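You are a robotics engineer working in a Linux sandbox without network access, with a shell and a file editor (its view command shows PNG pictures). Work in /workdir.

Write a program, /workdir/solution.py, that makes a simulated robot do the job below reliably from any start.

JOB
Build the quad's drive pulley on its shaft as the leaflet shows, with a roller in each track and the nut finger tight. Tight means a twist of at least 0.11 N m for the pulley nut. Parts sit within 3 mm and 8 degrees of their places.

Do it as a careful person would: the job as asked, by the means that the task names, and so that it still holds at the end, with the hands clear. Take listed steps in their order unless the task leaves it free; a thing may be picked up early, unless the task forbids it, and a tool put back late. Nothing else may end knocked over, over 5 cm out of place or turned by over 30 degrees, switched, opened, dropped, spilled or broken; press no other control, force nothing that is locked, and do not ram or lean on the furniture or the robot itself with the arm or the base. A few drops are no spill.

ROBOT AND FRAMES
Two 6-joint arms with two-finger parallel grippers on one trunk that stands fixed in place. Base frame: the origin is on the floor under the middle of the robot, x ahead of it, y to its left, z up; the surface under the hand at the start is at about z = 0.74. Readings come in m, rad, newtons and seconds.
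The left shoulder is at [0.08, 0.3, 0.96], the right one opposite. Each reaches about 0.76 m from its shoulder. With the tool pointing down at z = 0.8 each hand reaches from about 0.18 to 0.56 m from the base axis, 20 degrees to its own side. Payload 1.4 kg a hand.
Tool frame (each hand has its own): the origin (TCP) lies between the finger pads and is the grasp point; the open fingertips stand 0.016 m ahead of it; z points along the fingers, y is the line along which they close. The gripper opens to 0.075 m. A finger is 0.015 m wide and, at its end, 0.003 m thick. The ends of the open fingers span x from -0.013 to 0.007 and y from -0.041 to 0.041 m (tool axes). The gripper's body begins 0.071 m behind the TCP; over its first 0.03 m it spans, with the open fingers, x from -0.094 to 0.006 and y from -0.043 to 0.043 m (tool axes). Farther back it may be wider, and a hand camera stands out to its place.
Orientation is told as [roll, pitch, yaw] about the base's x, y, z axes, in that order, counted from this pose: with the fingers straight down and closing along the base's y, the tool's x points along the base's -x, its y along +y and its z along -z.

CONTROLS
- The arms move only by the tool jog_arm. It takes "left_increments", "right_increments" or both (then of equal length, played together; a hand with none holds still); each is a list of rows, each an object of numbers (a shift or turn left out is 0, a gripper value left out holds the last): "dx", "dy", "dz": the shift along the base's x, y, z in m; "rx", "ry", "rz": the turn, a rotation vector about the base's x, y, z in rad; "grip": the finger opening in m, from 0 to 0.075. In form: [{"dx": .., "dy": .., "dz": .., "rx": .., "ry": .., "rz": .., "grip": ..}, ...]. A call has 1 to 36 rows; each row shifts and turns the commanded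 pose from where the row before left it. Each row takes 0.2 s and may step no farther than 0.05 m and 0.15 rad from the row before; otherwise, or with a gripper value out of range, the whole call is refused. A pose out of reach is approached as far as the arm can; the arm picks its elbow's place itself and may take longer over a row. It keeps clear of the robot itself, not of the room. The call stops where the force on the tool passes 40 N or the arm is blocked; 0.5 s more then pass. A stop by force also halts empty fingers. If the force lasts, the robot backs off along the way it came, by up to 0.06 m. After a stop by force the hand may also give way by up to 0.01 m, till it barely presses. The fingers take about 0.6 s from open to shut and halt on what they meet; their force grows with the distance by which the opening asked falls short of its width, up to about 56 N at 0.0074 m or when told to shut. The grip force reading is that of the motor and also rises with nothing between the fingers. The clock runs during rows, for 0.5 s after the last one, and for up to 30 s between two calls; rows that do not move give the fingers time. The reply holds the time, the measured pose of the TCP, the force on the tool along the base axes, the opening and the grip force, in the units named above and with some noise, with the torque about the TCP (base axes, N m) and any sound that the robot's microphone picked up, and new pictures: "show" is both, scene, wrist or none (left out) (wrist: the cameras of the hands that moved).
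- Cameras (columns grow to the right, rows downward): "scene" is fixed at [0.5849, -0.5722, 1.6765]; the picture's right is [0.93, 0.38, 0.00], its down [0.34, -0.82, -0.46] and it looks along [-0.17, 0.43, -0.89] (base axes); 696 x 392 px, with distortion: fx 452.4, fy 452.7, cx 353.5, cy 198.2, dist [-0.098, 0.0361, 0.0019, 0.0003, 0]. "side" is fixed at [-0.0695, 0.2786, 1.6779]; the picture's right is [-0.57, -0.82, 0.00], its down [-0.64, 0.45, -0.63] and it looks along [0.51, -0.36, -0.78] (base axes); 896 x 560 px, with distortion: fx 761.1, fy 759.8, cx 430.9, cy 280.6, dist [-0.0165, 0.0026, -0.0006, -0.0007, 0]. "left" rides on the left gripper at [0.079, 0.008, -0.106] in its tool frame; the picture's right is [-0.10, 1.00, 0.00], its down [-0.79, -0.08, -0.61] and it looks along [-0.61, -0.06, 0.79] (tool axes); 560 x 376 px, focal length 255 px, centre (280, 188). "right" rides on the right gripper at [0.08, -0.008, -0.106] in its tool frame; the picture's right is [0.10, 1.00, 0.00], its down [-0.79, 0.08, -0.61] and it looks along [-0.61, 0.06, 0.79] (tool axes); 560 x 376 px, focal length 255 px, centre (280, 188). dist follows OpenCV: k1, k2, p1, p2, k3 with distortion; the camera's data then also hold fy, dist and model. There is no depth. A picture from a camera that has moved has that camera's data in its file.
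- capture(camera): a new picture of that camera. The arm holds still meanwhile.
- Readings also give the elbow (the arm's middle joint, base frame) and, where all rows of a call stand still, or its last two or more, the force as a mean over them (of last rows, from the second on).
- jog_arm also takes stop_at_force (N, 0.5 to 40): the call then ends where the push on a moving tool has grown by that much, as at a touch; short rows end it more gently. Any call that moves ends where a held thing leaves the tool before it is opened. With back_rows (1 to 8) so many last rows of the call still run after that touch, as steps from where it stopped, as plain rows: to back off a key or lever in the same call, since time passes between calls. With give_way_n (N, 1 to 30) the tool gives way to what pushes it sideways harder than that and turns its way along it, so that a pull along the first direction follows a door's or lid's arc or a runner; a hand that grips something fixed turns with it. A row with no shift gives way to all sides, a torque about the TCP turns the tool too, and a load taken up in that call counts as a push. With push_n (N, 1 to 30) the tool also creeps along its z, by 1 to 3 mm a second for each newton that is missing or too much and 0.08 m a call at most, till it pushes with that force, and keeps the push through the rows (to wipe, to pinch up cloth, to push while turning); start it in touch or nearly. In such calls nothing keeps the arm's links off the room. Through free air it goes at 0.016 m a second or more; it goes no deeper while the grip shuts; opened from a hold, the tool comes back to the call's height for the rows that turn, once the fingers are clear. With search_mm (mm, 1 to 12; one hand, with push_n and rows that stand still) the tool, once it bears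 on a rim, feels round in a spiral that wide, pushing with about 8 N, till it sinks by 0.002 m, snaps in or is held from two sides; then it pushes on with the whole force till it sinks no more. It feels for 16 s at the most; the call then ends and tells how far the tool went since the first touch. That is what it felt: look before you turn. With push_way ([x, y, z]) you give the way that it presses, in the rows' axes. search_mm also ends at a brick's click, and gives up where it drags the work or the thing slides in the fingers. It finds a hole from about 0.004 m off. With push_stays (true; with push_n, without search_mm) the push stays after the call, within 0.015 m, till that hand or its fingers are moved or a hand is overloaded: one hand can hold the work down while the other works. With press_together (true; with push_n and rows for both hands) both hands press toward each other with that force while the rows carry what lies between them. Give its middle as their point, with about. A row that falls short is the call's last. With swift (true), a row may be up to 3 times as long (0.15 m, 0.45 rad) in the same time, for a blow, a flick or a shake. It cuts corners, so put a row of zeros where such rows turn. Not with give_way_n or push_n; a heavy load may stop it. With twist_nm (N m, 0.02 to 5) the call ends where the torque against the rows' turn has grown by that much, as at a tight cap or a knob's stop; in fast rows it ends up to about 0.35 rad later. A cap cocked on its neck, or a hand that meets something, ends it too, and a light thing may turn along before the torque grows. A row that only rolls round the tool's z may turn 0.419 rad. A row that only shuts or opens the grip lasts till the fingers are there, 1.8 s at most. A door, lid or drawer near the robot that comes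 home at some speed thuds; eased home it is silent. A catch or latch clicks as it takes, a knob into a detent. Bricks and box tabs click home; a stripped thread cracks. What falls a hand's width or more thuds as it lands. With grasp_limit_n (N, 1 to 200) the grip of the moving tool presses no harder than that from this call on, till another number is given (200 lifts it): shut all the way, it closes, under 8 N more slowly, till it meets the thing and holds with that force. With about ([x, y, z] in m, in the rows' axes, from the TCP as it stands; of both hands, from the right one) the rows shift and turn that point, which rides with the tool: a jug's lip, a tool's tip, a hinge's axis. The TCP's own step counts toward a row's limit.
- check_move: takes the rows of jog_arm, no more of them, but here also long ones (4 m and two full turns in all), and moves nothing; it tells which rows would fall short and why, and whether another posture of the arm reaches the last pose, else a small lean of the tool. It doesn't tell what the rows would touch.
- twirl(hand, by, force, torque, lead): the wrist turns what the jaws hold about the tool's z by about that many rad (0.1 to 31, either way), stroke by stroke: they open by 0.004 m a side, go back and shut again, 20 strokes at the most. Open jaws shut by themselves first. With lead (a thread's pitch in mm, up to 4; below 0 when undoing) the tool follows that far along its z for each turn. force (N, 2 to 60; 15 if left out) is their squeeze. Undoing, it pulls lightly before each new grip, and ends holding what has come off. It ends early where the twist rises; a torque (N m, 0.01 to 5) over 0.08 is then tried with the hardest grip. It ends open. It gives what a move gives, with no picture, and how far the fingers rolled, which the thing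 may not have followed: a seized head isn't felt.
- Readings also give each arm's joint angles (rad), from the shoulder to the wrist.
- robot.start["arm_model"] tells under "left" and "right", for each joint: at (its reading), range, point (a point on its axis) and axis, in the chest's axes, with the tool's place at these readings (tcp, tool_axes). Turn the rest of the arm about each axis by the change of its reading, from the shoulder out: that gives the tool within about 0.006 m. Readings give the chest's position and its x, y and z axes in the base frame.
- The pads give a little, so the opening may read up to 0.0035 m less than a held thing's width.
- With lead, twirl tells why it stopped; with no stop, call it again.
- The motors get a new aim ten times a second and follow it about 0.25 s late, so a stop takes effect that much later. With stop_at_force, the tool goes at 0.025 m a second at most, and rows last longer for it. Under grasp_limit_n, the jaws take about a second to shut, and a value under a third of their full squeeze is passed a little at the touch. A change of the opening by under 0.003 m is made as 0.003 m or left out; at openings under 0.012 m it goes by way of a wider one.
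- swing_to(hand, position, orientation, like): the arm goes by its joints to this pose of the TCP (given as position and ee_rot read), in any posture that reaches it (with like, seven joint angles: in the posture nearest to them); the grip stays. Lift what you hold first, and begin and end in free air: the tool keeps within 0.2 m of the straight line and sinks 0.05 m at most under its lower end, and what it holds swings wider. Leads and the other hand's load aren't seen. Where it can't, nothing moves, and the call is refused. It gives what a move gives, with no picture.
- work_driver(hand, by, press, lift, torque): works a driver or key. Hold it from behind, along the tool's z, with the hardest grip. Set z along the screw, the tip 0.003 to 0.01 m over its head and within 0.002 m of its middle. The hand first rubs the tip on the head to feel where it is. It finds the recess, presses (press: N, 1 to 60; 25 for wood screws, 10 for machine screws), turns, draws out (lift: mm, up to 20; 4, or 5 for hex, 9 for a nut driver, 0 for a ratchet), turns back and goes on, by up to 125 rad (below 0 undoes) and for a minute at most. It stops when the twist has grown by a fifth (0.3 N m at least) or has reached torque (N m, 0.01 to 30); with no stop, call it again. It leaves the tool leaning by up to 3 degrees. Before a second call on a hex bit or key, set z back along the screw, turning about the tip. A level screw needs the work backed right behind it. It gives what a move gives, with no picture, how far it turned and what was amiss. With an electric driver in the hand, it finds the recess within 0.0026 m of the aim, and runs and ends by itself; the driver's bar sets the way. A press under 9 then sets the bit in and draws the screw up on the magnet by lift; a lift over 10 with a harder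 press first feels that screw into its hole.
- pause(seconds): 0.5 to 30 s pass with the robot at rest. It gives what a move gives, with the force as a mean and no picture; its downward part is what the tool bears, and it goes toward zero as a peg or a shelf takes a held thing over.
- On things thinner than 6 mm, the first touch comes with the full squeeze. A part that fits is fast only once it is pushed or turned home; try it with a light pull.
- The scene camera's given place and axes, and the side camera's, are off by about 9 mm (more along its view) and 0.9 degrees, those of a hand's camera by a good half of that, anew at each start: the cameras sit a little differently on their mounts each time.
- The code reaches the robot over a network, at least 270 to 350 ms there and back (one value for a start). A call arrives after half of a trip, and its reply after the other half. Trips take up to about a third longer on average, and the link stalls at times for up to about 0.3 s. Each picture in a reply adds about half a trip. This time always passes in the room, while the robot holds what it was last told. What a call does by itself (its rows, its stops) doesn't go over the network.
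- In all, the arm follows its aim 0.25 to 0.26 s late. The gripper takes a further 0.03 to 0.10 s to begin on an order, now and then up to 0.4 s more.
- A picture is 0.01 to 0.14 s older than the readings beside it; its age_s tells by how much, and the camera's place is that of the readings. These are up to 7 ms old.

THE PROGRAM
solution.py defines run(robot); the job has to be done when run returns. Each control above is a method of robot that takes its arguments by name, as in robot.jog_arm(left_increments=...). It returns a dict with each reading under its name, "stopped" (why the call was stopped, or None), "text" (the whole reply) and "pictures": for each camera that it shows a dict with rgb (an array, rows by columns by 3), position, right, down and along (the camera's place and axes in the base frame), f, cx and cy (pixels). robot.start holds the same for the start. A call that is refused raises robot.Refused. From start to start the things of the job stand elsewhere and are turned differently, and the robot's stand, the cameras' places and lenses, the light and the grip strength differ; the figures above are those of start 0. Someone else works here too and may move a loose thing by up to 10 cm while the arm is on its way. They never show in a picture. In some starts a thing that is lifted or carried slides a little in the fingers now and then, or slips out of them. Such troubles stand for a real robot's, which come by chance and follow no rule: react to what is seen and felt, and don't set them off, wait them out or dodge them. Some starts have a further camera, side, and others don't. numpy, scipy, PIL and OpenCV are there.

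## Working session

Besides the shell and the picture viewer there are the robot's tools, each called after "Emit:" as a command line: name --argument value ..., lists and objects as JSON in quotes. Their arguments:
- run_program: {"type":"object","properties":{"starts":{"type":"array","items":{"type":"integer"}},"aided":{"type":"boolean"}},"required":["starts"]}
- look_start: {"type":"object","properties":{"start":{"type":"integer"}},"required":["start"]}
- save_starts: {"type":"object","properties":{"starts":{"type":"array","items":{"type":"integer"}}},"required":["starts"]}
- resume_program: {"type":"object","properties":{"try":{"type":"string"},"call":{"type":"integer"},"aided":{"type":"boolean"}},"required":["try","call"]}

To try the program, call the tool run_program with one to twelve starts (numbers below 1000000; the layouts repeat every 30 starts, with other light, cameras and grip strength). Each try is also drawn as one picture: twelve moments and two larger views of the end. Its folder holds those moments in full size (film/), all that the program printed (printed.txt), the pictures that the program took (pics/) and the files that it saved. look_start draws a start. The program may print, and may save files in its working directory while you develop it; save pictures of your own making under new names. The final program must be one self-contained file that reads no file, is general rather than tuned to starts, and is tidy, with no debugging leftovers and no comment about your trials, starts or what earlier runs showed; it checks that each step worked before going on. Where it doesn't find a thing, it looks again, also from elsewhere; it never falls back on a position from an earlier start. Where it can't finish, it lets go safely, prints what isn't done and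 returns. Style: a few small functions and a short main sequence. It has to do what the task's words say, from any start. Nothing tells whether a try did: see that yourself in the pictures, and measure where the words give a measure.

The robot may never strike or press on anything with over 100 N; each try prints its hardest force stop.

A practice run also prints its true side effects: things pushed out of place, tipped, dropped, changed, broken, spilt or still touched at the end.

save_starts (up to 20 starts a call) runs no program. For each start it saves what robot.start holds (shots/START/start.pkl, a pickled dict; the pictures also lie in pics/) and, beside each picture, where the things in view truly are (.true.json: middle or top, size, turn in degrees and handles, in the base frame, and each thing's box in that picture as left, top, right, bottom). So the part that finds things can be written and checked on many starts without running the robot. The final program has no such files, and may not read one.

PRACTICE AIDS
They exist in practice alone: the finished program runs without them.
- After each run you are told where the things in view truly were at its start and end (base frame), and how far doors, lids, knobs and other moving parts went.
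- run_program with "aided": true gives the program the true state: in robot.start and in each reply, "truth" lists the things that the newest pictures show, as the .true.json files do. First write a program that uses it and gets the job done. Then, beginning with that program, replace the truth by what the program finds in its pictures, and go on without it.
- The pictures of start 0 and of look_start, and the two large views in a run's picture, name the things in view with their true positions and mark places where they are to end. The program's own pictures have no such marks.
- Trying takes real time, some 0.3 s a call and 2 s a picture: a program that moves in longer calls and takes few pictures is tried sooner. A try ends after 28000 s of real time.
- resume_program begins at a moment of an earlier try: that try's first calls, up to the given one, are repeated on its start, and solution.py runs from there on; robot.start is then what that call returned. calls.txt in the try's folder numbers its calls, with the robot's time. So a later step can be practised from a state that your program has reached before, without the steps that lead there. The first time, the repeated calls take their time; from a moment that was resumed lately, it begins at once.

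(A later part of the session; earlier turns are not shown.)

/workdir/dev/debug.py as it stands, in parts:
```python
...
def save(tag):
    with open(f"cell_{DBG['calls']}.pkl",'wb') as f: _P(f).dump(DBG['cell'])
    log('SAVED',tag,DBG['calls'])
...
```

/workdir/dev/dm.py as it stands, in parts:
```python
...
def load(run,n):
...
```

View /workdir/tmp/ends.png

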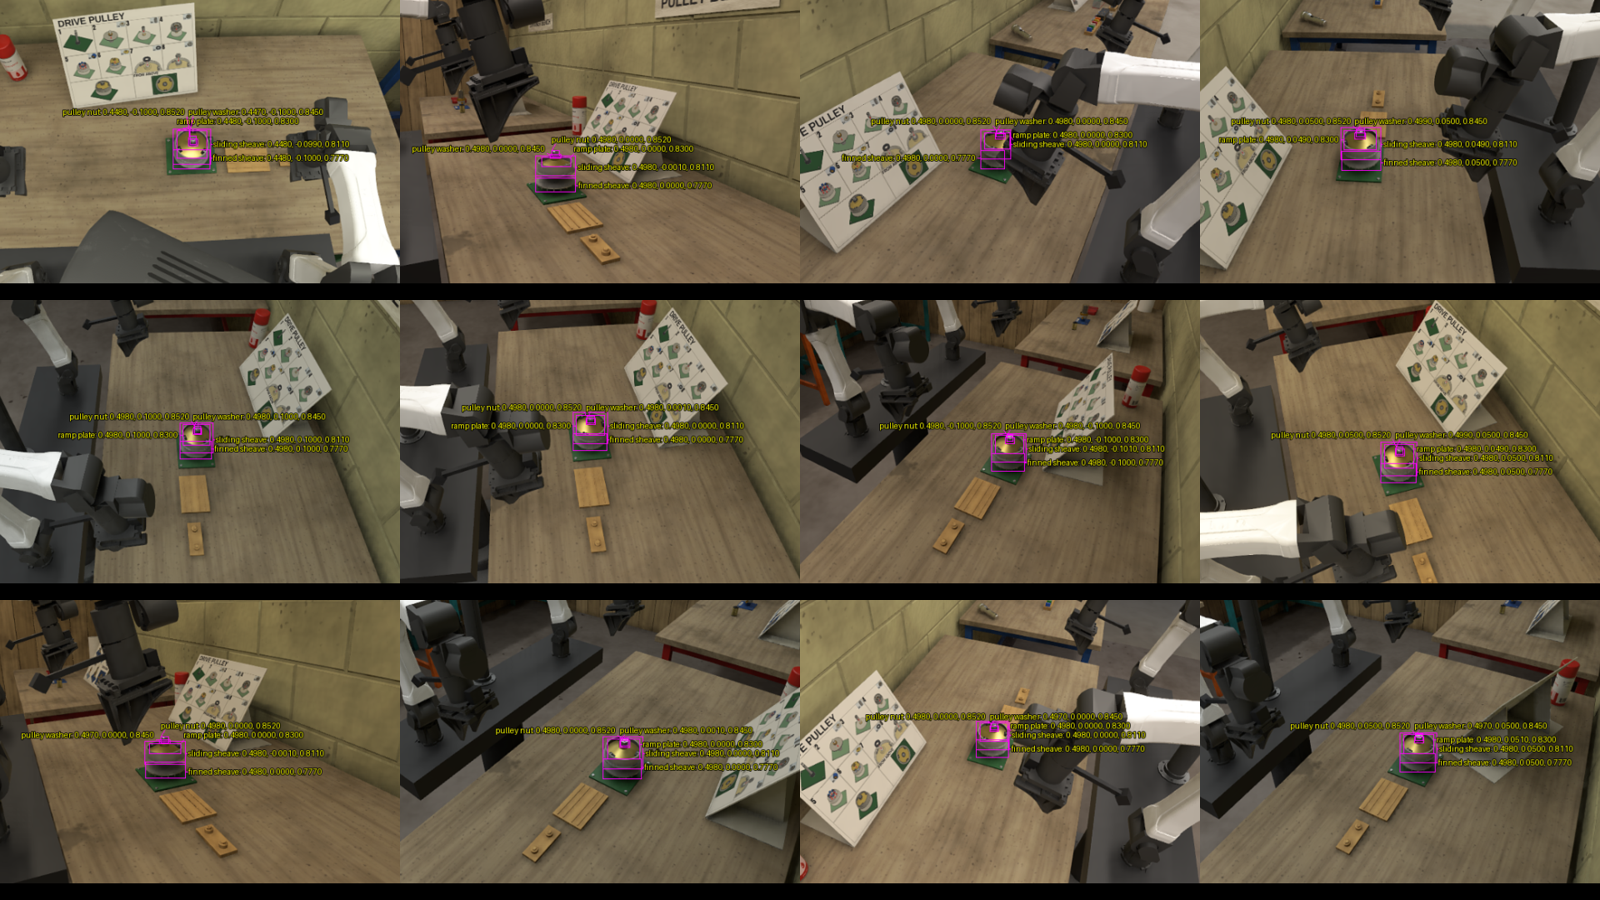

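Emit:
run_program --starts '[132,133,134,135,136,137,138,139,140]' --aided false

```text
start 132: the program ran to its end; ended at 1280 s after 764 calls; force stops 0; side effects: none; picture: runs/052_start132/film.png
truly, at the start (base frame, m): finned sheave middle [0.456, 0.228, 0.755], turned -45.0 degrees; pulley sleeve middle [0.413, 0.383, 0.76], turned 54.0 degrees; sliding sheave middle [0.31, 0.041, 0.759], turned -91.0 degrees; roller weight middle [0.455, -0.081, 0.757], turned 0.0 degrees; roller weight middle [0.455, -0.125, 0.757], turned 0.0 degrees; roller weight middle [0.455, -0.169, 0.757], turned 0.0 degrees; roller weight middle [0.499, -0.081, 0.757], turned 0.0 degrees; roller weight middle [0.499, -0.125, 0.757], turned 0.0 degrees; roller weight middle [0.499, -0.169, 0.757], turned 0.0 degrees; ramp plate middle [0.658, 0.162, 0.752], turned 150.0 degrees; pulley washer middle [0.468, -0.247, 0.758], turned -90.0 degrees; pulley nut middle [0.47, -0.288, 0.757], turned -96.0 degrees
truly, at the end (base frame, m): finned sheave middle [0.498, 0.05, 0.777], turned -65.0 degrees; pulley sleeve middle [0.499, 0.05, 0.812], turned -18.0 degrees; sliding sheave middle [0.498, 0.05, 0.811], turned 36.0 degrees; roller weight middle [0.474, 0.061, 0.815], turned -24.0 degrees; roller weight middle [0.478, 0.035, 0.815], turned -144.0 degrees; roller weight middle [0.496, 0.076, 0.815], turned 96.0 degrees; roller weight middle [0.522, 0.04, 0.815], turned -24.0 degrees; roller weight middle [0.501, 0.025, 0.815], turned -85.0 degrees; roller weight middle [0.519, 0.065, 0.815], turned 36.0 degrees; ramp plate middle [0.498, 0.05, 0.83], turned 156.0 degrees; pulley washer middle [0.499, 0.05, 0.845], turned -22.0 degrees; pulley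 nut middle [0.498, 0.05, 0.852], turned -75.0 degrees
The pulley is built and its nut is tight.

start 133: the program ran to its end; ended at 1510 s after 924 calls; force stops 0; side effects: none; picture: runs/052_start133/film.png
truly, at the start (base frame, m): finned sheave middle [0.438, 0.253, 0.755], turned -161.0 degrees; pulley sleeve middle [0.531, 0.141, 0.76], turned -132.0 degrees; sliding sheave middle [0.653, 0.12, 0.759], turned -105.0 degrees; roller weight middle [0.505, -0.181, 0.757], turned 0.0 degrees; roller weight middle [0.505, -0.225, 0.757], turned 0.0 degrees; roller weight middle [0.505, -0.269, 0.757], turned 0.0 degrees; roller weight middle [0.549, -0.181, 0.757], turned 0.0 degrees; roller weight middle [0.549, -0.225, 0.757], turned 0.0 degrees; roller weight middle [0.549, -0.269, 0.757], turned 0.0 degrees; ramp plate middle [0.385, -0.049, 0.752], turned 67.0 degrees; pulley washer middle [0.518, -0.347, 0.758], turned -90.0 degrees; pulley nut middle [0.518, -0.403, 0.761], turned -90.0 degrees
truly, at the end (base frame, m): finned sheave middle [0.548, -0.05, 0.777], turned 177.0 degrees; pulley sleeve middle [0.548, -0.05, 0.812], turned -89.0 degrees; sliding sheave middle [0.548, -0.051, 0.811], turned 144.0 degrees; roller weight middle [0.545, -0.077, 0.815], turned -97.0 degrees; roller weight middle [0.57, -0.067, 0.815], turned 144.0 degrees; roller weight middle [0.525, -0.061, 0.815], turned -156.0 degrees; roller weight middle [0.527, -0.035, 0.815], turned 144.0 degrees; roller weight middle [0.551, -0.025, 0.815], turned -96.0 degrees; roller weight middle [0.572, -0.041, 0.815], turned 24.0 degrees; ramp plate middle [0.548, -0.05, 0.83], turned 24.0 degrees; pulley washer middle [0.548, -0.05, 0.845],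 turned -39.0 degrees; pulley nut middle [0.548, -0.05, 0.852], turned -28.0 degrees
The pulley is built and its nut is tight.

start 134: the program ran to its end; ended at 1235 s after 748 calls; force stops 0; side effects: none; picture: runs/052_start134/film.png
truly, at the start (base frame, m): finned sheave middle [0.436, 0.087, 0.755], turned -109.0 degrees; pulley sleeve middle [0.682, -0.117, 0.76], turned 114.0 degrees; sliding sheave middle [0.566, 0.298, 0.759], turned -69.0 degrees; roller weight middle [0.505, -0.231, 0.757], turned 0.0 degrees; roller weight middle [0.505, -0.275, 0.757], turned 0.0 degrees; roller weight middle [0.505, -0.319, 0.757], turned 0.0 degrees; roller weight middle [0.549, -0.231, 0.757], turned 0.0 degrees; roller weight middle [0.549, -0.275, 0.757], turned 0.0 degrees; roller weight middle [0.549, -0.319, 0.757], turned 0.0 degrees; ramp plate middle [0.742, -0.309, 0.752], turned 151.0 degrees; pulley washer middle [0.518, -0.397, 0.758], turned -90.0 degrees; pulley nut middle [0.518, -0.453, 0.761], turned -90.0 degrees
truly, at the end (base frame, m): finned sheave middle [0.548, -0.101, 0.777], turned -124.0 degrees; pulley sleeve middle [0.548, -0.101, 0.812], turned 153.0 degrees; sliding sheave middle [0.548, -0.101, 0.811], turned 129.0 degrees; roller weight middle [0.565, -0.121, 0.815], turned -51.0 degrees; roller weight middle [0.532, -0.08, 0.815], turned 129.0 degrees; roller weight middle [0.522, -0.105, 0.815], turned 9.0 degrees; roller weight middle [0.558, -0.077, 0.815], turned 69.0 degrees; roller weight middle [0.539, -0.126, 0.815], turned -111.0 degrees; roller weight middle [0.575, -0.097, 0.815], turned 9.0 degrees; ramp plate middle [0.548, -0.101, 0.83], turned 129.0 degrees; pulley washer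 middle [0.548, -0.1, 0.845], turned -47.0 degrees; pulley nut middle [0.548, -0.1, 0.852], turned -30.0 degrees
The pulley is built and its nut is tight.

start 135: the program ran to its end; ended at 1444 s after 887 calls; force stops 0; side effects: none; picture: runs/052_start135/film.png
truly, at the start (base frame, m): finned sheave middle [0.444, 0.232, 0.755], turned 92.0 degrees; pulley sleeve middle [0.48, 0.073, 0.76], turned -13.0 degrees; sliding sheave middle [0.431, -0.065, 0.759], turned 40.0 degrees; roller weight middle [0.505, -0.181, 0.757], turned 0.0 degrees; roller weight middle [0.505, -0.225, 0.757], turned 0.0 degrees; roller weight middle [0.505, -0.269, 0.757], turned 0.0 degrees; roller weight middle [0.549, -0.181, 0.757], turned 0.0 degrees; roller weight middle [0.549, -0.225, 0.757], turned 0.0 degrees; roller weight middle [0.549, -0.269, 0.757], turned 0.0 degrees; ramp plate middle [0.745, -0.216, 0.752], turned -33.0 degrees; pulley washer middle [0.518, -0.347, 0.758], turned -90.0 degrees; pulley nut middle [0.518, -0.403, 0.761], turned -90.0 degrees
truly, at the end (base frame, m): finned sheave middle [0.548, -0.05, 0.777], turned 71.0 degrees; pulley sleeve middle [0.548, -0.05, 0.812], turned 9.0 degrees; sliding sheave middle [0.548, -0.05, 0.811], turned -145.0 degrees; roller weight middle [0.551, -0.077, 0.815], turned -85.0 degrees; roller weight middle [0.546, -0.025, 0.815], turned 95.0 degrees; roller weight middle [0.524, -0.039, 0.815], turned 155.0 degrees; roller weight middle [0.569, -0.036, 0.815], turned 35.0 degrees; roller weight middle [0.571, -0.061, 0.815], turned -25.0 degrees; roller weight middle [0.526, -0.066, 0.815], turned 36.0 degrees; ramp plate middle [0.549, -0.05, 0.83], turned -25.0 degrees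; pulley washer middle [0.548, -0.049, 0.845], turned -53.0 degrees; pulley nut middle [0.548, -0.05, 0.852], turned -38.0 degrees
Starting over, since the finned sheave has been moved.
The pulley is built and its nut is tight.

start 136: the program ran to its end; ended at 1363 s after 869 calls; force stops 0; side effects: none; picture: runs/052_start136/film.png
truly, at the start (base frame, m): finned sheave middle [0.37, 0.206, 0.755], turned 146.0 degrees; pulley sleeve middle [0.609, 0.33, 0.76], turned -104.0 degrees; sliding sheave middle [0.56, 0.175, 0.759], turned 175.0 degrees; roller weight middle [0.455, -0.131, 0.757], turned 0.0 degrees; roller weight middle [0.455, -0.175, 0.757], turned 0.0 degrees; roller weight middle [0.455, -0.219, 0.757], turned 0.0 degrees; roller weight middle [0.499, -0.131, 0.757], turned 0.0 degrees; roller weight middle [0.499, -0.175, 0.757], turned 0.0 degrees; roller weight middle [0.499, -0.219, 0.757], turned 0.0 degrees; ramp plate middle [0.703, -0.051, 0.752], turned -63.0 degrees; pulley washer middle [0.468, -0.297, 0.758], turned -90.0 degrees; pulley nut middle [0.468, -0.353, 0.761], turned -90.0 degrees
truly, at the end (base frame, m): finned sheave middle [0.498, 0.0, 0.777], turned 132.0 degrees; pulley sleeve middle [0.498, 0.0, 0.812], turned -170.0 degrees; sliding sheave middle [0.498, 0.001, 0.811], turned -59.0 degrees; roller weight middle [0.484, 0.023, 0.815], turned 121.0 degrees; roller weight middle [0.472, 0.0, 0.815], turned 179.0 degrees; roller weight middle [0.485, -0.022, 0.815], turned 61.0 degrees; roller weight middle [0.524, 0.001, 0.815], turned 1.0 degrees; roller weight middle [0.511, -0.021, 0.815], turned -59.0 degrees; roller weight middle [0.511, 0.024, 0.815], turned 61.0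 degrees; ramp plate middle [0.498, 0.0, 0.83], turned -59.0 degrees; pulley washer middle [0.497, 0.0, 0.845], turned -29.0 degrees; pulley nut middle [0.498, 0.0, 0.852], turned -30.0 degrees
The pulley is built and its nut is tight.

start 137: the program ran to its end; ended at 1273 s after 743 calls; force stops 0; side effects: none; picture: runs/052_start137/film.png
truly, at the start (base frame, m): finned sheave middle [0.327, 0.176, 0.755], turned 145.0 degrees; pulley sleeve middle [0.544, 0.145, 0.76], turned 18.0 degrees; sliding sheave middle [0.522, 0.36, 0.759], turned -175.0 degrees; roller weight middle [0.455, -0.131, 0.757], turned 0.0 degrees; roller weight middle [0.455, -0.175, 0.757], turned 0.0 degrees; roller weight middle [0.455, -0.219, 0.757], turned 0.0 degrees; roller weight middle [0.499, -0.131, 0.757], turned 0.0 degrees; roller weight middle [0.499, -0.175, 0.757], turned 0.0 degrees; roller weight middle [0.499, -0.219, 0.757], turned 0.0 degrees; ramp plate middle [0.343, -0.04, 0.752], turned 121.0 degrees; pulley washer middle [0.468, -0.297, 0.758], turned -90.0 degrees; pulley nut middle [0.468, -0.353, 0.761], turned -90.0 degrees
truly, at the end (base frame, m): finned sheave middle [0.498, 0.0, 0.777], turned 154.0 degrees; pulley sleeve middle [0.499, 0.0, 0.812], turned -29.0 degrees; sliding sheave middle [0.499, 0.0, 0.811], turned -81.0 degrees; roller weight middle [0.495, 0.026, 0.815], turned 100.0 degrees; roller weight middle [0.479, -0.016, 0.815], turned -142.0 degrees; roller weight middle [0.474, 0.01, 0.815], turned 161.0 degrees; roller weight middle [0.502, -0.025, 0.815], turned -81.0 degrees; roller weight middle [0.52, 0.017, 0.815], turned 39.0 degrees; roller weight middle [0.523, -0.009, 0.815], turned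 -21.0 degrees; ramp plate middle [0.498, 0.0, 0.83], turned 159.0 degrees; pulley washer middle [0.498, 0.001, 0.845], turned -59.0 degrees; pulley nut middle [0.498, 0.0, 0.852], turned -30.0 degrees
Starting over, since the sliding sheave has been moved.
The pulley is built and its nut is tight.

start 138: the program ran to its end; ended at 1272 s after 746 calls; force stops 0; side effects: none; picture: runs/052_start138/film.png
truly, at the start (base frame, m): finned sheave middle [0.376, 0.176, 0.755], turned 18.0 degrees; pulley sleeve middle [0.469, 0.287, 0.76], turned 40.0 degrees; sliding sheave middle [0.637, 0.262, 0.759], turned -83.0 degrees; roller weight middle [0.455, -0.081, 0.757], turned 0.0 degrees; roller weight middle [0.455, -0.125, 0.757], turned 0.0 degrees; roller weight middle [0.455, -0.169, 0.757], turned 0.0 degrees; roller weight middle [0.499, -0.081, 0.757], turned 0.0 degrees; roller weight middle [0.499, -0.125, 0.757], turned 0.0 degrees; roller weight middle [0.499, -0.169, 0.757], turned 0.0 degrees; ramp plate middle [0.622, 0.05, 0.752], turned 171.0 degrees; pulley washer middle [0.468, -0.247, 0.758], turned -90.0 degrees; pulley nut middle [0.468, -0.303, 0.761], turned -90.0 degrees
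truly, at the end (base frame, m): finned sheave middle [0.499, 0.05, 0.777], turned 12.0 degrees; pulley sleeve middle [0.498, 0.05, 0.812], turned 37.0 degrees; sliding sheave middle [0.498, 0.05, 0.811], turned 107.0 degrees; roller weight middle [0.515, 0.069, 0.815], turned 47.0 degrees; roller weight middle [0.48, 0.03, 0.815], turned -133.0 degrees; roller weight middle [0.506, 0.025, 0.815], turned -73.0 degrees; roller weight middle [0.523, 0.044, 0.815], turned -13.0 degrees; roller weight middle [0.473, 0.056, 0.815], turned 167.0 degrees; roller weight middle [0.49, 0.075, 0.815], turned 107.0 degrees; ramp plate middle [0.499, 0.05, 0.83], turned -133.0 degrees; pulley washer middle [0.499, 0.05, 0.845], turned -53.0 degrees; pulley nut middle [0.498, 0.05, 0.852], turned -15.0 degrees
The pulley is built and its nut is tight.

start 139: the program ran to its end; ended at 1289 s after 732 calls; force stops 0; side effects: none; picture: runs/052_start139/film.png
truly, at the start (base frame, m): finned sheave middle [0.462, 0.38, 0.755], turned 160.0 degrees; pulley sleeve middle [0.526, 0.253, 0.76], turned -74.0 degrees; sliding sheave middle [0.629, 0.17, 0.759], turned -6.0 degrees; roller weight middle [0.455, -0.031, 0.757], turned 0.0 degrees; roller weight middle [0.455, -0.075, 0.757], turned 0.0 degrees; roller weight middle [0.455, -0.119, 0.757], turned 0.0 degrees; roller weight middle [0.499, -0.031, 0.757], turned 0.0 degrees; roller weight middle [0.499, -0.075, 0.757], turned 0.0 degrees; roller weight middle [0.499, -0.119, 0.757], turned 0.0 degrees; ramp plate middle [0.444, -0.364, 0.752], turned 146.0 degrees; pulley washer middle [0.468, -0.197, 0.758], turned -90.0 degrees; pulley nut middle [0.467, -0.254, 0.761], turned -99.0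 degrees
truly, at the end (base frame, m): finned sheave middle [0.498, 0.1, 0.777], turned 114.0 degrees; pulley sleeve middle [0.498, 0.099, 0.812], turned -138.0 degrees; sliding sheave middle [0.498, 0.099, 0.811], turned 45.0 degrees; roller weight middle [0.518, 0.118, 0.815], turned 45.0 degrees; roller weight middle [0.48, 0.081, 0.815], turned -135.0 degrees; roller weight middle [0.473, 0.106, 0.815], turned 165.0 degrees; roller weight middle [0.492, 0.125, 0.815], turned 105.0 degrees; roller weight middle [0.505, 0.073, 0.815], turned 105.0 degrees; roller weight middle [0.523, 0.092, 0.815], turned 165.0 degrees; ramp plate middle [0.498, 0.099, 0.83], turned 165.0 degrees; pulley washer middle [0.497, 0.1, 0.845], turned -59.0 degrees; pulley nut middle [0.498, 0.1, 0.852], turned -15.0 degrees
The pulley is built and its nut is tight.

start 140: the program ran to its end; ended at 1506 s after 908 calls; force stops 0; side effects: none; picture: runs/052_start140/film.png
truly, at the start (base frame, m): finned sheave middle [0.374, 0.155, 0.755], turned -116.0 degrees; pulley sleeve middle [0.545, 0.179, 0.76], turned -122.0 degrees; sliding sheave middle [0.491, 0.406, 0.759], turned -146.0 degrees; roller weight middle [0.505, -0.081, 0.757], turned 0.0 degrees; roller weight middle [0.505, -0.125, 0.757], turned 0.0 degrees; roller weight middle [0.505, -0.169, 0.757], turned 0.0 degrees; roller weight middle [0.549, -0.081, 0.757], turned 0.0 degrees; roller weight middle [0.549, -0.125, 0.757], turned 0.0 degrees; roller weight middle [0.549, -0.169, 0.757], turned 0.0 degrees; ramp plate middle [0.397, -0.002, 0.752], turned -12.0 degrees; pulley washer middle [0.518, -0.247, 0.758], turned -90.0 degrees; pulley nut middle [0.519, -0.287,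 0.757], turned -102.0 degrees
truly, at the end (base frame, m): finned sheave middle [0.548, 0.05, 0.777], turned -123.0 degrees; pulley sleeve middle [0.548, 0.05, 0.812], turned 177.0 degrees; sliding sheave middle [0.548, 0.049, 0.811], turned -80.0 degrees; roller weight middle [0.543, 0.075, 0.815], turned 101.0 degrees; roller weight middle [0.523, 0.058, 0.815], turned 160.0 degrees; roller weight middle [0.528, 0.032, 0.815], turned -139.0 degrees; roller weight middle [0.568, 0.066, 0.815], turned 40.0 degrees; roller weight middle [0.552, 0.024, 0.815], turned -80.0 degrees; roller weight middle [0.571, 0.04, 0.815], turned -20.0 degrees; ramp plate middle [0.548, 0.05, 0.83], turned 40.0 degrees; pulley washer middle [0.548, 0.049, 0.845], turned -95.0 degrees; pulley nut middle [0.548, 0.05, 0.852], turned -89.0 degrees
The pulley is built and its nut is tight.
```

Emit:
run_program --starts '[141,142,143,144,145,146,147,148,149]' --aided false

```text
start 141: the program ran to its end; ended at 1263 s after 762 calls; force stops 0; side effects: none; picture: runs/053_start141/film.png
truly, at the start (base frame, m): finned sheave middle [0.346, 0.099, 0.755], turned -63.0 degrees; pulley sleeve middle [0.342, 0.263, 0.76], turned -167.0 degrees; sliding sheave middle [0.602, 0.294, 0.759], turned -177.0 degrees; roller weight middle [0.455, -0.081, 0.757], turned 0.0 degrees; roller weight middle [0.455, -0.125, 0.757], turned 0.0 degrees; roller weight middle [0.455, -0.169, 0.757], turned 0.0 degrees; roller weight middle [0.499, -0.081, 0.757], turned 0.0 degrees; roller weight middle [0.499, -0.125, 0.757], turned 0.0 degrees; roller weight middle [0.499, -0.169, 0.757], turned 0.0 degrees; ramp plate middle [0.629, 0.065, 0.752], turned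 -150.0 degrees; pulley washer middle [0.468, -0.247, 0.758], turned -90.0 degrees; pulley nut middle [0.468, -0.286, 0.757], turned -92.0 degrees
truly, at the end (base frame, m): finned sheave middle [0.498, 0.05, 0.777], turned -57.0 degrees; pulley sleeve middle [0.498, 0.049, 0.812], turned -125.0 degrees; sliding sheave middle [0.498, 0.049, 0.811], turned 38.0 degrees; roller weight middle [0.494, 0.075, 0.815], turned 98.0 degrees; roller weight middle [0.477, 0.033, 0.815], turned 39.0 degrees; roller weight middle [0.502, 0.024, 0.815], turned -82.0 degrees; roller weight middle [0.519, 0.065, 0.815], turned 38.0 degrees; roller weight middle [0.522, 0.039, 0.815], turned -22.0 degrees; roller weight middle [0.473, 0.059, 0.815], turned 158.0 degrees; ramp plate middle [0.498, 0.05, 0.83], turned 158.0 degrees; pulley washer middle [0.498, 0.051, 0.845], turned -60.0 degrees; pulley nut middle [0.498, 0.05, 0.852], turned -74.0 degrees
The pulley is built and its nut is tight.

start 142: the program ran to its end; ended at 1454 s after 885 calls; force stops 0; side effects: none; picture: runs/053_start142/film.png
truly, at the start (base frame, m): finned sheave middle [0.39, 0.091, 0.755], turned 177.0 degrees; pulley sleeve middle [0.545, 0.126, 0.76], turned -116.0 degrees; sliding sheave middle [0.676, 0.032, 0.759], turned 73.0 degrees; roller weight middle [0.505, -0.181, 0.757], turned 0.0 degrees; roller weight middle [0.505, -0.225, 0.757], turned 0.0 degrees; roller weight middle [0.505, -0.269, 0.757], turned 0.0 degrees; roller weight middle [0.549, -0.181, 0.757], turned 0.0 degrees; roller weight middle [0.549, -0.225, 0.757], turned 0.0 degrees; roller weight middle [0.549, -0.269, 0.757], turned 0.0 degrees; ramp plate middle [0.363, -0.049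, 0.752], turned 166.0 degrees; pulley washer middle [0.518, -0.347, 0.758], turned -90.0 degrees; pulley nut middle [0.518, -0.403, 0.761], turned -90.0 degrees
truly, at the end (base frame, m): finned sheave middle [0.548, -0.05, 0.777], turned -179.0 degrees; pulley sleeve middle [0.548, -0.051, 0.812], turned -57.0 degrees; sliding sheave middle [0.548, -0.051, 0.811], turned -43.0 degrees; roller weight middle [0.567, -0.069, 0.815], turned -43.0 degrees; roller weight middle [0.523, -0.058, 0.815], turned -163.0 degrees; roller weight middle [0.573, -0.044, 0.815], turned 16.0 degrees; roller weight middle [0.53, -0.033, 0.815], turned 136.0 degrees; roller weight middle [0.555, -0.025, 0.815], turned 76.0 degrees; roller weight middle [0.543, -0.076, 0.815], turned -103.0 degrees; ramp plate middle [0.548, -0.051, 0.83], turned -164.0 degrees; pulley washer middle [0.548, -0.049, 0.845], turned -52.0 degrees; pulley nut middle [0.548, -0.05, 0.852], turned -28.0 degrees
The pulley is built and its nut is tight.

start 143: the program ran to its end; ended at 1478 s after 900 calls; force stops 0; side effects: none; picture: runs/053_start143/film.png
truly, at the start (base frame, m): finned sheave middle [0.588, 0.342, 0.755], turned 93.0 degrees; pulley sleeve middle [0.486, 0.124, 0.76], turned 3.0 degrees; sliding sheave middle [0.6, 0.164, 0.759], turned 177.0 degrees; roller weight middle [0.505, -0.131, 0.757], turned 0.0 degrees; roller weight middle [0.505, -0.175, 0.757], turned 0.0 degrees; roller weight middle [0.505, -0.219, 0.757], turned 0.0 degrees; roller weight middle [0.549, -0.131, 0.757], turned 0.0 degrees; roller weight middle [0.549, -0.175, 0.757], turned 0.0 degrees; roller weight middle [0.549, -0.219, 0.757], turned 0.0 degrees; ramp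 plate middle [0.41, -0.058, 0.752], turned 42.0 degrees; pulley washer middle [0.518, -0.297, 0.758], turned -90.0 degrees; pulley nut middle [0.518, -0.353, 0.761], turned -90.0 degrees
truly, at the end (base frame, m): finned sheave middle [0.548, 0.0, 0.777], turned 58.0 degrees; pulley sleeve middle [0.548, 0.0, 0.812], turned -59.0 degrees; sliding sheave middle [0.548, 0.0, 0.811], turned -93.0 degrees; roller weight middle [0.571, 0.013, 0.815], turned 28.0 degrees; roller weight middle [0.527, 0.014, 0.815], turned 148.0 degrees; roller weight middle [0.526, -0.012, 0.815], turned -152.0 degrees; roller weight middle [0.57, -0.013, 0.815], turned -33.0 degrees; roller weight middle [0.548, -0.025, 0.815], turned -93.0 degrees; roller weight middle [0.55, 0.026, 0.815], turned 87.0 degrees; ramp plate middle [0.548, 0.0, 0.83], turned 27.0 degrees; pulley washer middle [0.548, 0.0, 0.845], turned -61.0 degrees; pulley nut middle [0.548, 0.0, 0.852], turned -44.0 degrees
The pulley is built and its nut is tight.

start 144: the program ran to its end; ended at 1633 s after 912 calls; force stops 2, the hardest at 44 N; side effects: none; picture: runs/053_start144/film.png
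truly, at the start (base frame, m): finned sheave middle [0.491, 0.257, 0.755], turned -94.0 degrees; pulley sleeve middle [0.397, 0.066, 0.76], turned 150.0 degrees; sliding sheave middle [0.461, 0.404, 0.759], turned -84.0 degrees; roller weight middle [0.455, -0.031, 0.757], turned 0.0 degrees; roller weight middle [0.455, -0.075, 0.757], turned 0.0 degrees; roller weight middle [0.455, -0.119, 0.757], turned 0.0 degrees; roller weight middle [0.499, -0.031, 0.757], turned 0.0 degrees; roller weight middle [0.499, -0.075, 0.757], turned 0.0 degrees; roller weight middle [0.499, -0.119, 0.757], turned 0.0 degrees; ramp plate middle [0.603, -0.143, 0.752], turned 74.0 degrees; pulley washer middle [0.468, -0.197, 0.758], turned -90.0 degrees; pulley nut middle [0.46, -0.235, 0.756], turned -93.0 degrees
truly, at the end (base frame, m): finned sheave middle [0.499, 0.1, 0.777], turned -117.0 degrees; pulley sleeve middle [0.498, 0.099, 0.812], turned 73.0 degrees; sliding sheave middle [0.498, 0.1, 0.811], turned -19.0 degrees; roller weight middle [0.518, 0.117, 0.815], turned 41.0 degrees; roller weight middle [0.503, 0.075, 0.815], turned -79.0 degrees; roller weight middle [0.474, 0.109, 0.815], turned 161.0 degrees; roller weight middle [0.493, 0.126, 0.815], turned 101.0 degrees; roller weight middle [0.479, 0.083, 0.815], turned -141.0 degrees; roller weight middle [0.523, 0.091, 0.815], turned -20.0 degrees; ramp plate middle [0.498, 0.1, 0.83], turned 101.0 degrees; pulley washer middle [0.499, 0.1, 0.845], turned -57.0 degrees; pulley nut middle [0.498, 0.1, 0.852], turned -14.0 degrees
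Starting over, since the nut sticks.
Starting over, since the fingers missed the nut.
The pulley is built and its nut is tight.

start 145: the program ran to its end; ended at 1222 s after 731 calls; force stops 0; side effects: none; picture: runs/053_start145/film.png
truly, at the start (base frame, m): finned sheave middle [0.45, 0.298, 0.755], turned -33.0 degrees; pulley sleeve middle [0.455, 0.114, 0.76], turned 172.0 degrees; sliding sheave middle [0.611, 0.153, 0.759], turned -85.0 degrees; roller weight middle [0.455, -0.131, 0.757], turned 0.0 degrees; roller weight middle [0.455, -0.175, 0.757], turned 0.0 degrees; roller weight middle [0.455, -0.219, 0.757], turned 0.0 degrees; roller weight middle [0.499, -0.131, 0.757], turned 0.0 degrees; roller weight middle [0.499, -0.175, 0.757], turned 0.0 degrees; roller weight middle [0.499, -0.219, 0.757], turned 0.0 degrees; ramp plate middle [0.334, -0.161, 0.752], turned -48.0 degrees; pulley washer middle [0.468, -0.297, 0.758], turned -90.0 degrees; pulley nut middle [0.468, -0.353, 0.761], turned -90.0 degrees
truly, at the end (base frame, m): finned sheave middle [0.498, 0.0, 0.777], turned -62.0 degrees; pulley sleeve middle [0.498, 0.0, 0.812], turned -170.0 degrees; sliding sheave middle [0.499, 0.0, 0.811], turned 149.0 degrees; roller weight middle [0.476, 0.013, 0.815], turned 149.0 degrees; roller weight middle [0.475, -0.013, 0.815], turned -151.0 degrees; roller weight middle [0.521, -0.014, 0.815], turned -31.0 degrees; roller weight middle [0.522, 0.012, 0.815], turned -151.0 degrees; roller weight middle [0.499, 0.026, 0.815], turned 89.0 degrees; roller weight middle [0.498, -0.027, 0.815], turned -91.0 degrees; ramp plate middle [0.498, 0.0, 0.83], turned -91.0 degrees; pulley washer middle [0.498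, 0.0, 0.845], turned -61.0 degrees; pulley nut middle [0.498, 0.0, 0.852], turned -30.0 degrees
The pulley is built and its nut is tight.

start 146: the program ran to its end; ended at 1208 s after 754 calls; force stops 0; side effects: none; picture: runs/053_start146/film.png
truly, at the start (base frame, m): finned sheave middle [0.506, 0.131, 0.755], turned 107.0 degrees; pulley sleeve middle [0.385, -0.087, 0.76], turned 123.0 degrees; sliding sheave middle [0.454, 0.292, 0.759], turned -32.0 degrees; roller weight middle [0.455, -0.181, 0.757], turned 0.0 degrees; roller weight middle [0.455, -0.225, 0.757], turned 0.0 degrees; roller weight middle [0.455, -0.269, 0.757], turned 0.0 degrees; roller weight middle [0.499, -0.181, 0.757], turned 0.0 degrees; roller weight middle [0.499, -0.225, 0.757], turned 0.0 degrees; roller weight middle [0.499, -0.269, 0.757], turned 0.0 degrees; ramp plate middle [0.676, -0.264, 0.752], turned 121.0 degrees; pulley washer middle [0.468, -0.347, 0.758], turned -90.0 degrees; pulley nut middle [0.468, -0.403, 0.761], turned -90.0 degrees
truly, at the end (base frame, m): finned sheave middle [0.498, -0.05, 0.777], turned 80.0 degrees; pulley sleeve middle [0.498, -0.05, 0.812], turned 70.0 degrees; sliding sheave middle [0.498, -0.05, 0.811], turned 56.0 degrees; roller weight middle [0.486, -0.026, 0.815], turned -64.0 degrees; roller weight middle [0.472, -0.048, 0.815], turned 176.0 degrees; roller weight middle [0.483, -0.071, 0.815], turned -124.0 degrees; roller weight middle [0.509, -0.072, 0.815], turned -64.0 degrees; roller weight middle [0.513, -0.027, 0.815], turned 56.0 degrees; roller weight middle [0.524, -0.051, 0.815], turned -4.0 degrees; ramp plate middle [0.498, -0.05, 0.83], turned 176.0 degrees; pulley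 washer middle [0.497, -0.05, 0.845], turned -53.0 degrees; pulley nut middle [0.498, -0.05, 0.852], turned -30.0 degrees
The pulley is built and its nut is tight.

start 147: the program ran to its end; ended at 1332 s after 743 calls; force stops 0; side effects: none; picture: runs/053_start147/film.png
truly, at the start (base frame, m): finned sheave middle [0.609, 0.254, 0.755], turned -163.0 degrees; pulley sleeve middle [0.298, 0.154, 0.76], turned -24.0 degrees; sliding sheave middle [0.568, 0.422, 0.759], turned 140.0 degrees; roller weight middle [0.455, -0.031, 0.757], turned 0.0 degrees; roller weight middle [0.455, -0.075, 0.757], turned 0.0 degrees; roller weight middle [0.455, -0.119, 0.757], turned 0.0 degrees; roller weight middle [0.499, -0.031, 0.757], turned 0.0 degrees; roller weight middle [0.499, -0.075, 0.757], turned 0.0 degrees; roller weight middle [0.499, -0.119, 0.757], turned 0.0 degrees; ramp plate middle [0.669, 0.061, 0.752], turned 136.0 degrees; pulley washer middle [0.468, -0.197, 0.758], turned -90.0 degrees; pulley nut middle [0.468, -0.253, 0.761], turned -90.0 degrees
truly, at the end (base frame, m): finned sheave middle [0.498, 0.1, 0.777], turned 173.0 degrees; pulley sleeve middle [0.498, 0.1, 0.812], turned -29.0 degrees; sliding sheave middle [0.498, 0.099, 0.811], turned 159.0 degrees; roller weight middle [0.494, 0.125, 0.815], turned 99.0 degrees; roller weight middle [0.478, 0.084, 0.815], turned -142.0 degrees; roller weight middle [0.474, 0.109, 0.815], turned 159.0 degrees; roller weight middle [0.522, 0.09, 0.815], turned -21.0 degrees; roller weight middle [0.502, 0.073, 0.815], turned -81.0 degrees; roller weight middle [0.518, 0.115, 0.815], turned 38.0 degrees; ramp plate middle [0.498, 0.1, 0.83], turned 159.0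 degrees; pulley washer middle [0.498, 0.101, 0.845], turned -30.0 degrees; pulley nut middle [0.498, 0.1, 0.852], turned -15.0 degrees
The pulley is built and its nut is tight.

start 148: the program ran to its end; ended at 1357 s after 785 calls; force stops 0; side effects: none; picture: runs/053_start148/film.png
truly, at the start (base frame, m): finned sheave middle [0.418, 0.306, 0.755], turned 4.0 degrees; pulley sleeve middle [0.545, 0.288, 0.76], turned 8.0 degrees; sliding sheave middle [0.634, 0.241, 0.759], turned -88.0 degrees; roller weight middle [0.455, -0.081, 0.757], turned 0.0 degrees; roller weight middle [0.455, -0.125, 0.757], turned 0.0 degrees; roller weight middle [0.455, -0.169, 0.757], turned 0.0 degrees; roller weight middle [0.499, -0.081, 0.757], turned 0.0 degrees; roller weight middle [0.499, -0.125, 0.757], turned 0.0 degrees; roller weight middle [0.499, -0.169, 0.757], turned 0.0 degrees; ramp plate middle [0.373, 0.02, 0.752], turned 151.0 degrees; pulley washer middle [0.468, -0.247, 0.758], turned -90.0 degrees; pulley nut middle [0.468, -0.303, 0.761], turned -90.0 degrees
truly, at the end (base frame, m): finned sheave middle [0.498, 0.05, 0.777], turned -25.0 degrees; pulley sleeve middle [0.498, 0.05, 0.812], turned -53.0 degrees; sliding sheave middle [0.497, 0.05, 0.811], turned -10.0 degrees; roller weight middle [0.471, 0.054, 0.815], turned -10.0 degrees; roller weight middle [0.481, 0.03, 0.815], turned -130.0 degrees; roller weight middle [0.506, 0.026, 0.815], turned -69.0 degrees; roller weight middle [0.488, 0.075, 0.815], turned 110.0 degrees; roller weight middle [0.523, 0.046, 0.815], turned -10.0 degrees; roller weight middle [0.514, 0.071, 0.815], turned 50.0 degrees; ramp plate middle [0.498, 0.05, 0.83], turned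 110.0 degrees; pulley washer middle [0.498, 0.05, 0.845], turned -53.0 degrees; pulley nut middle [0.498, 0.05, 0.852], turned -15.0 degrees
The pulley is built and its nut is tight.

start 149: the program ran to its end; ended at 1576 s after 924 calls; force stops 0; side effects: none; picture: runs/053_start149/film.png
truly, at the start (base frame, m): finned sheave middle [0.489, 0.256, 0.755], turned 64.0 degrees; pulley sleeve middle [0.544, 0.119, 0.76], turned -37.0 degrees; sliding sheave middle [0.655, -0.161, 0.759], turned -22.0 degrees; roller weight middle [0.505, -0.181, 0.757], turned 0.0 degrees; roller weight middle [0.505, -0.225, 0.757], turned 0.0 degrees; roller weight middle [0.505, -0.269, 0.757], turned 0.0 degrees; roller weight middle [0.549, -0.181, 0.757], turned 0.0 degrees; roller weight middle [0.549, -0.225, 0.757], turned 0.0 degrees; roller weight middle [0.549, -0.269, 0.757], turned 0.0 degrees; ramp plate middle [0.73, -0.342, 0.752], turned -140.0 degrees; pulley washer middle [0.518, -0.347, 0.758], turned -90.0 degrees; pulley nut middle [0.518, -0.403, 0.761], turned -90.0 degrees
truly, at the end (base frame, m): finned sheave middle [0.548, -0.05, 0.777], turned 37.0 degrees; pulley sleeve middle [0.548, -0.05, 0.812], turned -87.0 degrees; sliding sheave middle [0.547, -0.05, 0.811], turned 98.0 degrees; roller weight middle [0.527, -0.066, 0.815], turned -143.0 degrees; roller weight middle [0.568, -0.033, 0.815], turned 38.0 degrees; roller weight middle [0.524, -0.04, 0.815], turned 158.0 degrees; roller weight middle [0.551, -0.075, 0.815], turned -82.0 degrees; roller weight middle [0.572, -0.06, 0.815], turned -22.0 degrees; roller weight middle [0.544, -0.024, 0.815], turned 98.0 degrees; ramp plate middle [0.548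, -0.05, 0.83], turned -142.0 degrees; pulley washer middle [0.547, -0.051, 0.845], turned -53.0 degrees; pulley nut middle [0.548, -0.05, 0.852], turned -30.0 degrees
The pulley is built and its nut is tight.
```

```bash
cd /workdir; cat runs/053_start144/printed.txt; awk '{t=$2; if (NR>1 && t-p>6) print $0, " (+" t-p ")"; p=t}' runs/053_start144/calls.txt | tail -n 30 | tr '\n' ';' | cut -c1-1500; grep -vc 'jog_arm$' runs/053_start144/calls.txt; grep -v 'jog_arm$' runs/053_start144/calls.txt | head; ls runs/053_start144/pics | wc -l; ls runs/053_start144/pics | grep png | tail -n 3; dev/mk
```

```text
Starting over, since the nut sticks.
Starting over, since the fingers missed the nut.
The pulley is built and its nut is tight.
277 412.2 s jog_arm  (+6.2);377 584.7 s jog_arm  (+6.3);429 676.5 s jog_arm  (+6.2);521 829.2 s jog_arm  (+7);539 860.1 s jog_arm  (+6.9);565 901.4 s jog_arm  (+7.8);584 934.2 s jog_arm  (+7.7);703 1167.1 s jog_arm  (+7.6);745 1235.1 s jog_arm  (+7.5);765 1270.7 s jog_arm  (+8.2);775 1294.4 s jog_arm  (+6.5);781 1311.6 s jog_arm  (+7.3);790 1332.2 s jog_arm  (+7.4);796 1349.5 s jog_arm  (+7.5);803 1368.6 s jog_arm  (+7.3);810 1386.8 s jog_arm  (+7.2);816 1404.1 s jog_arm  (+7.3);827 1427.0 s jog_arm  (+7.4);833 1444.1 s jog_arm  (+7.3);840 1462.3 s jog_arm  (+7.3);850 1483.6 s jog_arm  (+7.3);857 1501.7 s jog_arm  (+7.2);863 1519.0 s jog_arm  (+7.3);869 1536.0 s jog_arm  (+7.3);879 1557.6 s jog_arm  (+7.3);887 1577.5 s jog_arm  (+7.3);893 1594.8 s jog_arm  (+7.3);899 1612.3 s jog_arm  (+7.6);
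0
376
958_left.png
964_left.png
970_left.png
1429 solution.py
```

Emit:
run_program --starts '[144]' --aided true

```text
start 144: the program ran to its end; ended at 1356 s after 760 calls; force stops 0; side effects: none; picture: runs/054_start144/film.png
truly, at the start (base frame, m): finned sheave middle [0.491, 0.257, 0.755], turned -94.0 degrees; pulley sleeve middle [0.397, 0.066, 0.76], turned 150.0 degrees; sliding sheave middle [0.461, 0.404, 0.759], turned -84.0 degrees; roller weight middle [0.455, -0.031, 0.757], turned 0.0 degrees; roller weight middle [0.455, -0.075, 0.757], turned 0.0 degrees; roller weight middle [0.455, -0.119, 0.757], turned 0.0 degrees; roller weight middle [0.499, -0.031, 0.757], turned 0.0 degrees; roller weight middle [0.499, -0.075, 0.757], turned 0.0 degrees; roller weight middle [0.499, -0.119, 0.757], turned 0.0 degrees; ramp plate middle [0.603, -0.143, 0.752], turned 74.0 degrees; pulley washer middle [0.468, -0.197, 0.758], turned -90.0 degrees; pulley nut middle [0.46, -0.235, 0.756], turned -93.0 degrees
truly, at the end (base frame, m): finned sheave middle [0.498, 0.1, 0.777], turned -118.0 degrees; pulley sleeve middle [0.498, 0.1, 0.812], turned 44.0 degrees; sliding sheave middle [0.498, 0.1, 0.811], turned -21.0 degrees; roller weight middle [0.502, 0.074, 0.815], turned -81.0 degrees; roller weight middle [0.523, 0.09, 0.815], turned -21.0 degrees; roller weight middle [0.518, 0.116, 0.815], turned 39.0 degrees; roller weight middle [0.473, 0.109, 0.815], turned 159.0 degrees; roller weight middle [0.478, 0.083, 0.815], turned -141.0 degrees; roller weight middle [0.494, 0.126, 0.815], turned 100.0 degrees; ramp plate middle [0.498, 0.1, 0.83], turned 99.0 degrees; pulley washer middle [0.499, 0.1, 0.845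], turned -60.0 degrees; pulley nut middle [0.498, 0.1, 0.852], turned -74.0 degrees
The pulley is built and its nut is tight.
```

```bash
cd /workdir && dev/mk final && cmp solution.py tmp/final_v1.py && cmp solution.py runs/053_start144/solution.py && echo "final restored"; ls runs/053_start144/pics | grep png | tail -n 64 | tr '\n' ' '; echo; cat runs/053_start144/pics/970_left.json | cut -c1-500; ls runs/053_start144/film
```

```text
1341 solution.py
final restored
584_right.png 586_right.png 593_right.png 596_right.png 598_right.png 600_right.png 602_right.png 621_right.png 624_right.png 628_right.png 630_right.png 632_right.png 639_right.png 642_right.png 644_right.png 647_right.png 649_right.png 662_right.png 664_right.png 678_right.png 681_right.png 691_right.png 693_right.png 705_right.png 707_right.png 720_right.png 722_right.png 734_right.png 737_right.png 749_right.png 751_right.png 773_right.png 777_right.png 779_right.png 781_right.png 789_right.png 793_right.png 795_right.png 797_right.png 806_right.png 809_right.png 811_right.png 813_right.png 815_right.png 831_left.png 834_left.png 842_left.png 848_left.png 857_left.png 864_left.png 871_left.png 878_left.png 884_left.png 896_left.png 902_left.png 909_left.png 919_left.png 927_left.png 933_left.png 939_left.png 949_left.png 958_left.png 964_left.png 970_left.png 
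{"position": [0.378, 0.07, 0.9323], "right": [-0.2024, 0.9791, 0.0205], "down": [0.425, 0.0688, 0.9026], "along": [0.8823, 0.1914, -0.4301], "f": 255.0, "cx": 280.0, "cy": 188.0, "age_s": 0.134}
00_0s.png
01_49s.png
02_97s.png
03_152s.png
04_234s.png
05_362s.png
06_585s.png
07_721s.png
08_890s.png
09_1099s.png
10_1352s.png
11_1633s.png
```

```bash
cd /workdir && python - <<'EOF'
from PIL import Image,ImageDraw
import glob,json
ns=[621,628,632,639,644,649,664,681,707,751,773,777,781,789,793,797,806,811,815,834,896,949,964,970]
W=Image.new('RGB',(6*250,4*210))
for k,n in enumerate(ns):
    f=glob.glob(f'runs/053_start144/pics/{n}_*.png')[0]
    im=Image.open(f).crop((180,50,380,218)).resize((250,210),Image.BICUBIC); ImageDraw.Draw(im).text((4,4),str(n),fill=(255,255,0)); W.paste(im,(k%6*250,k//6*210))
W.save('tmp/a.png')
for f in sorted(glob.glob('runs/053_start144/pics/*.json'),key=lambda f:int(f.split('/')[-1].split('_')[0]))[-44:]:
    d=json.load(open(f)); print(f.split('/')[-1][:5],[round(x*1000) for x in d['position']],end='; ')
EOF
echo; tail -n 22 runs/053_start144/calls.txt | awk '{if(NR>1) printf "%s:+%.1f ", $1, $2-p; p=$2}'; echo; tail -n 22 runs/054_start144/calls.txt | awk '{if(NR>1) printf "%s:+%.1f ", $1, $2-p; p=$2}'; echo; grep 'stroke' runs/054_start144/log.txt | grep 'rz-' | tail -n 3 | cut -c1-190
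```

```text
681_r [477, -31, 911]; 691_r [380, 47, 908]; 693_r [484, -33, 910]; 705_r [376, 42, 912]; 707_r [484, -36, 910]; 720_r [375, 33, 909]; 722_r [474, -35, 914]; 734_r [370, 48, 914]; 737_r [487, -38, 909]; 749_r [376, 35, 911]; 751_r [469, -36, 913]; 773_r [351, -265, 961]; 777_r [336, -257, 836]; 779_r [333, -257, 795]; 781_r [334, -256, 792]; 789_r [354, -267, 958]; 793_r [334, -260, 819]; 795_r [336, -258, 785]; 797_r [336, -254, 776]; 806_r [335, -258, 794]; 809_r [478, -38, 916]; 811_r [479, -37, 911]; 813_r [476, -39, 902]; 815_r [476, -38, 893]; 831_l [386, 153, 966]; 834_l [380, 66, 942]; 842_l [393, 30, 944]; 848_l [392, 32, 942]; 857_l [394, 31, 946]; 864_l [392, 31, 940]; 871_l [394, 33, 942]; 878_l [393, 32, 939]; 884_l [394, 29, 940]; 896_l [394, 31, 942]; 902_l [394, 32, 939]; 909_l [393, 29, 938]; 919_l [393, 31, 939]; 927_l [395, 30, 936]; 933_l [395, 30, 935]; 939_l [396, 30, 936]; 949_l [393, 30, 937]; 958_l [394, 31, 936]; 964_l [397, 32, 933]; 970_l [378, 70, 932]; 
892:+1.7 893:+7.3 894:+1.5 895:+4.1 896:+1.1 897:+1.6 898:+1.6 899:+7.6 900:+1.5 901:+2.5 902:+1.0 903:+1.5 904:+1.1 905:+1.1 906:+1.7 907:+1.4 908:+1.6 909:+1.3 910:+1.2 911:+1.3 912:+3.2 
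740:+1.5 741:+1.8 742:+7.4 743:+1.5 744:+4.1 745:+1.1 746:+1.5 747:+1.1 748:+1.7 749:+7.6 750:+1.5 751:+2.5 752:+1.0 753:+1.6 754:+1.7 755:+1.3 756:+1.5 757:+1.4 758:+1.2 759:+1.3 760:+3.1 
742 1319s l tighten/stroke d[1.9 7.4 -0.3]rz-120 lag[-0.4 1.6 -1.4 0.5 -0.1 1.0] Fz-0 Tz0.08 g17.9/58 
749 1338s l tighten/stroke d[0.7 7.1 -0.3]rz-121 lag[0.0 0.0 0.0 0.0 -0.0 0.0] Fz2 Tz-0.04 g17.9/58 stopped in row 24 (left hand): the torque grew by the amount asked; the commanded pose is 
755 1347s l tighten/stroke d[0.5 6.8 -0.6]rz-100 lag[0.0 0.0 0.0 -0.0 0.0 -0.0] Fz-2 Tz-0.07 g17.9/58 stopped in row 3 (left hand): the torque grew by the amount asked; the commanded pose is
```

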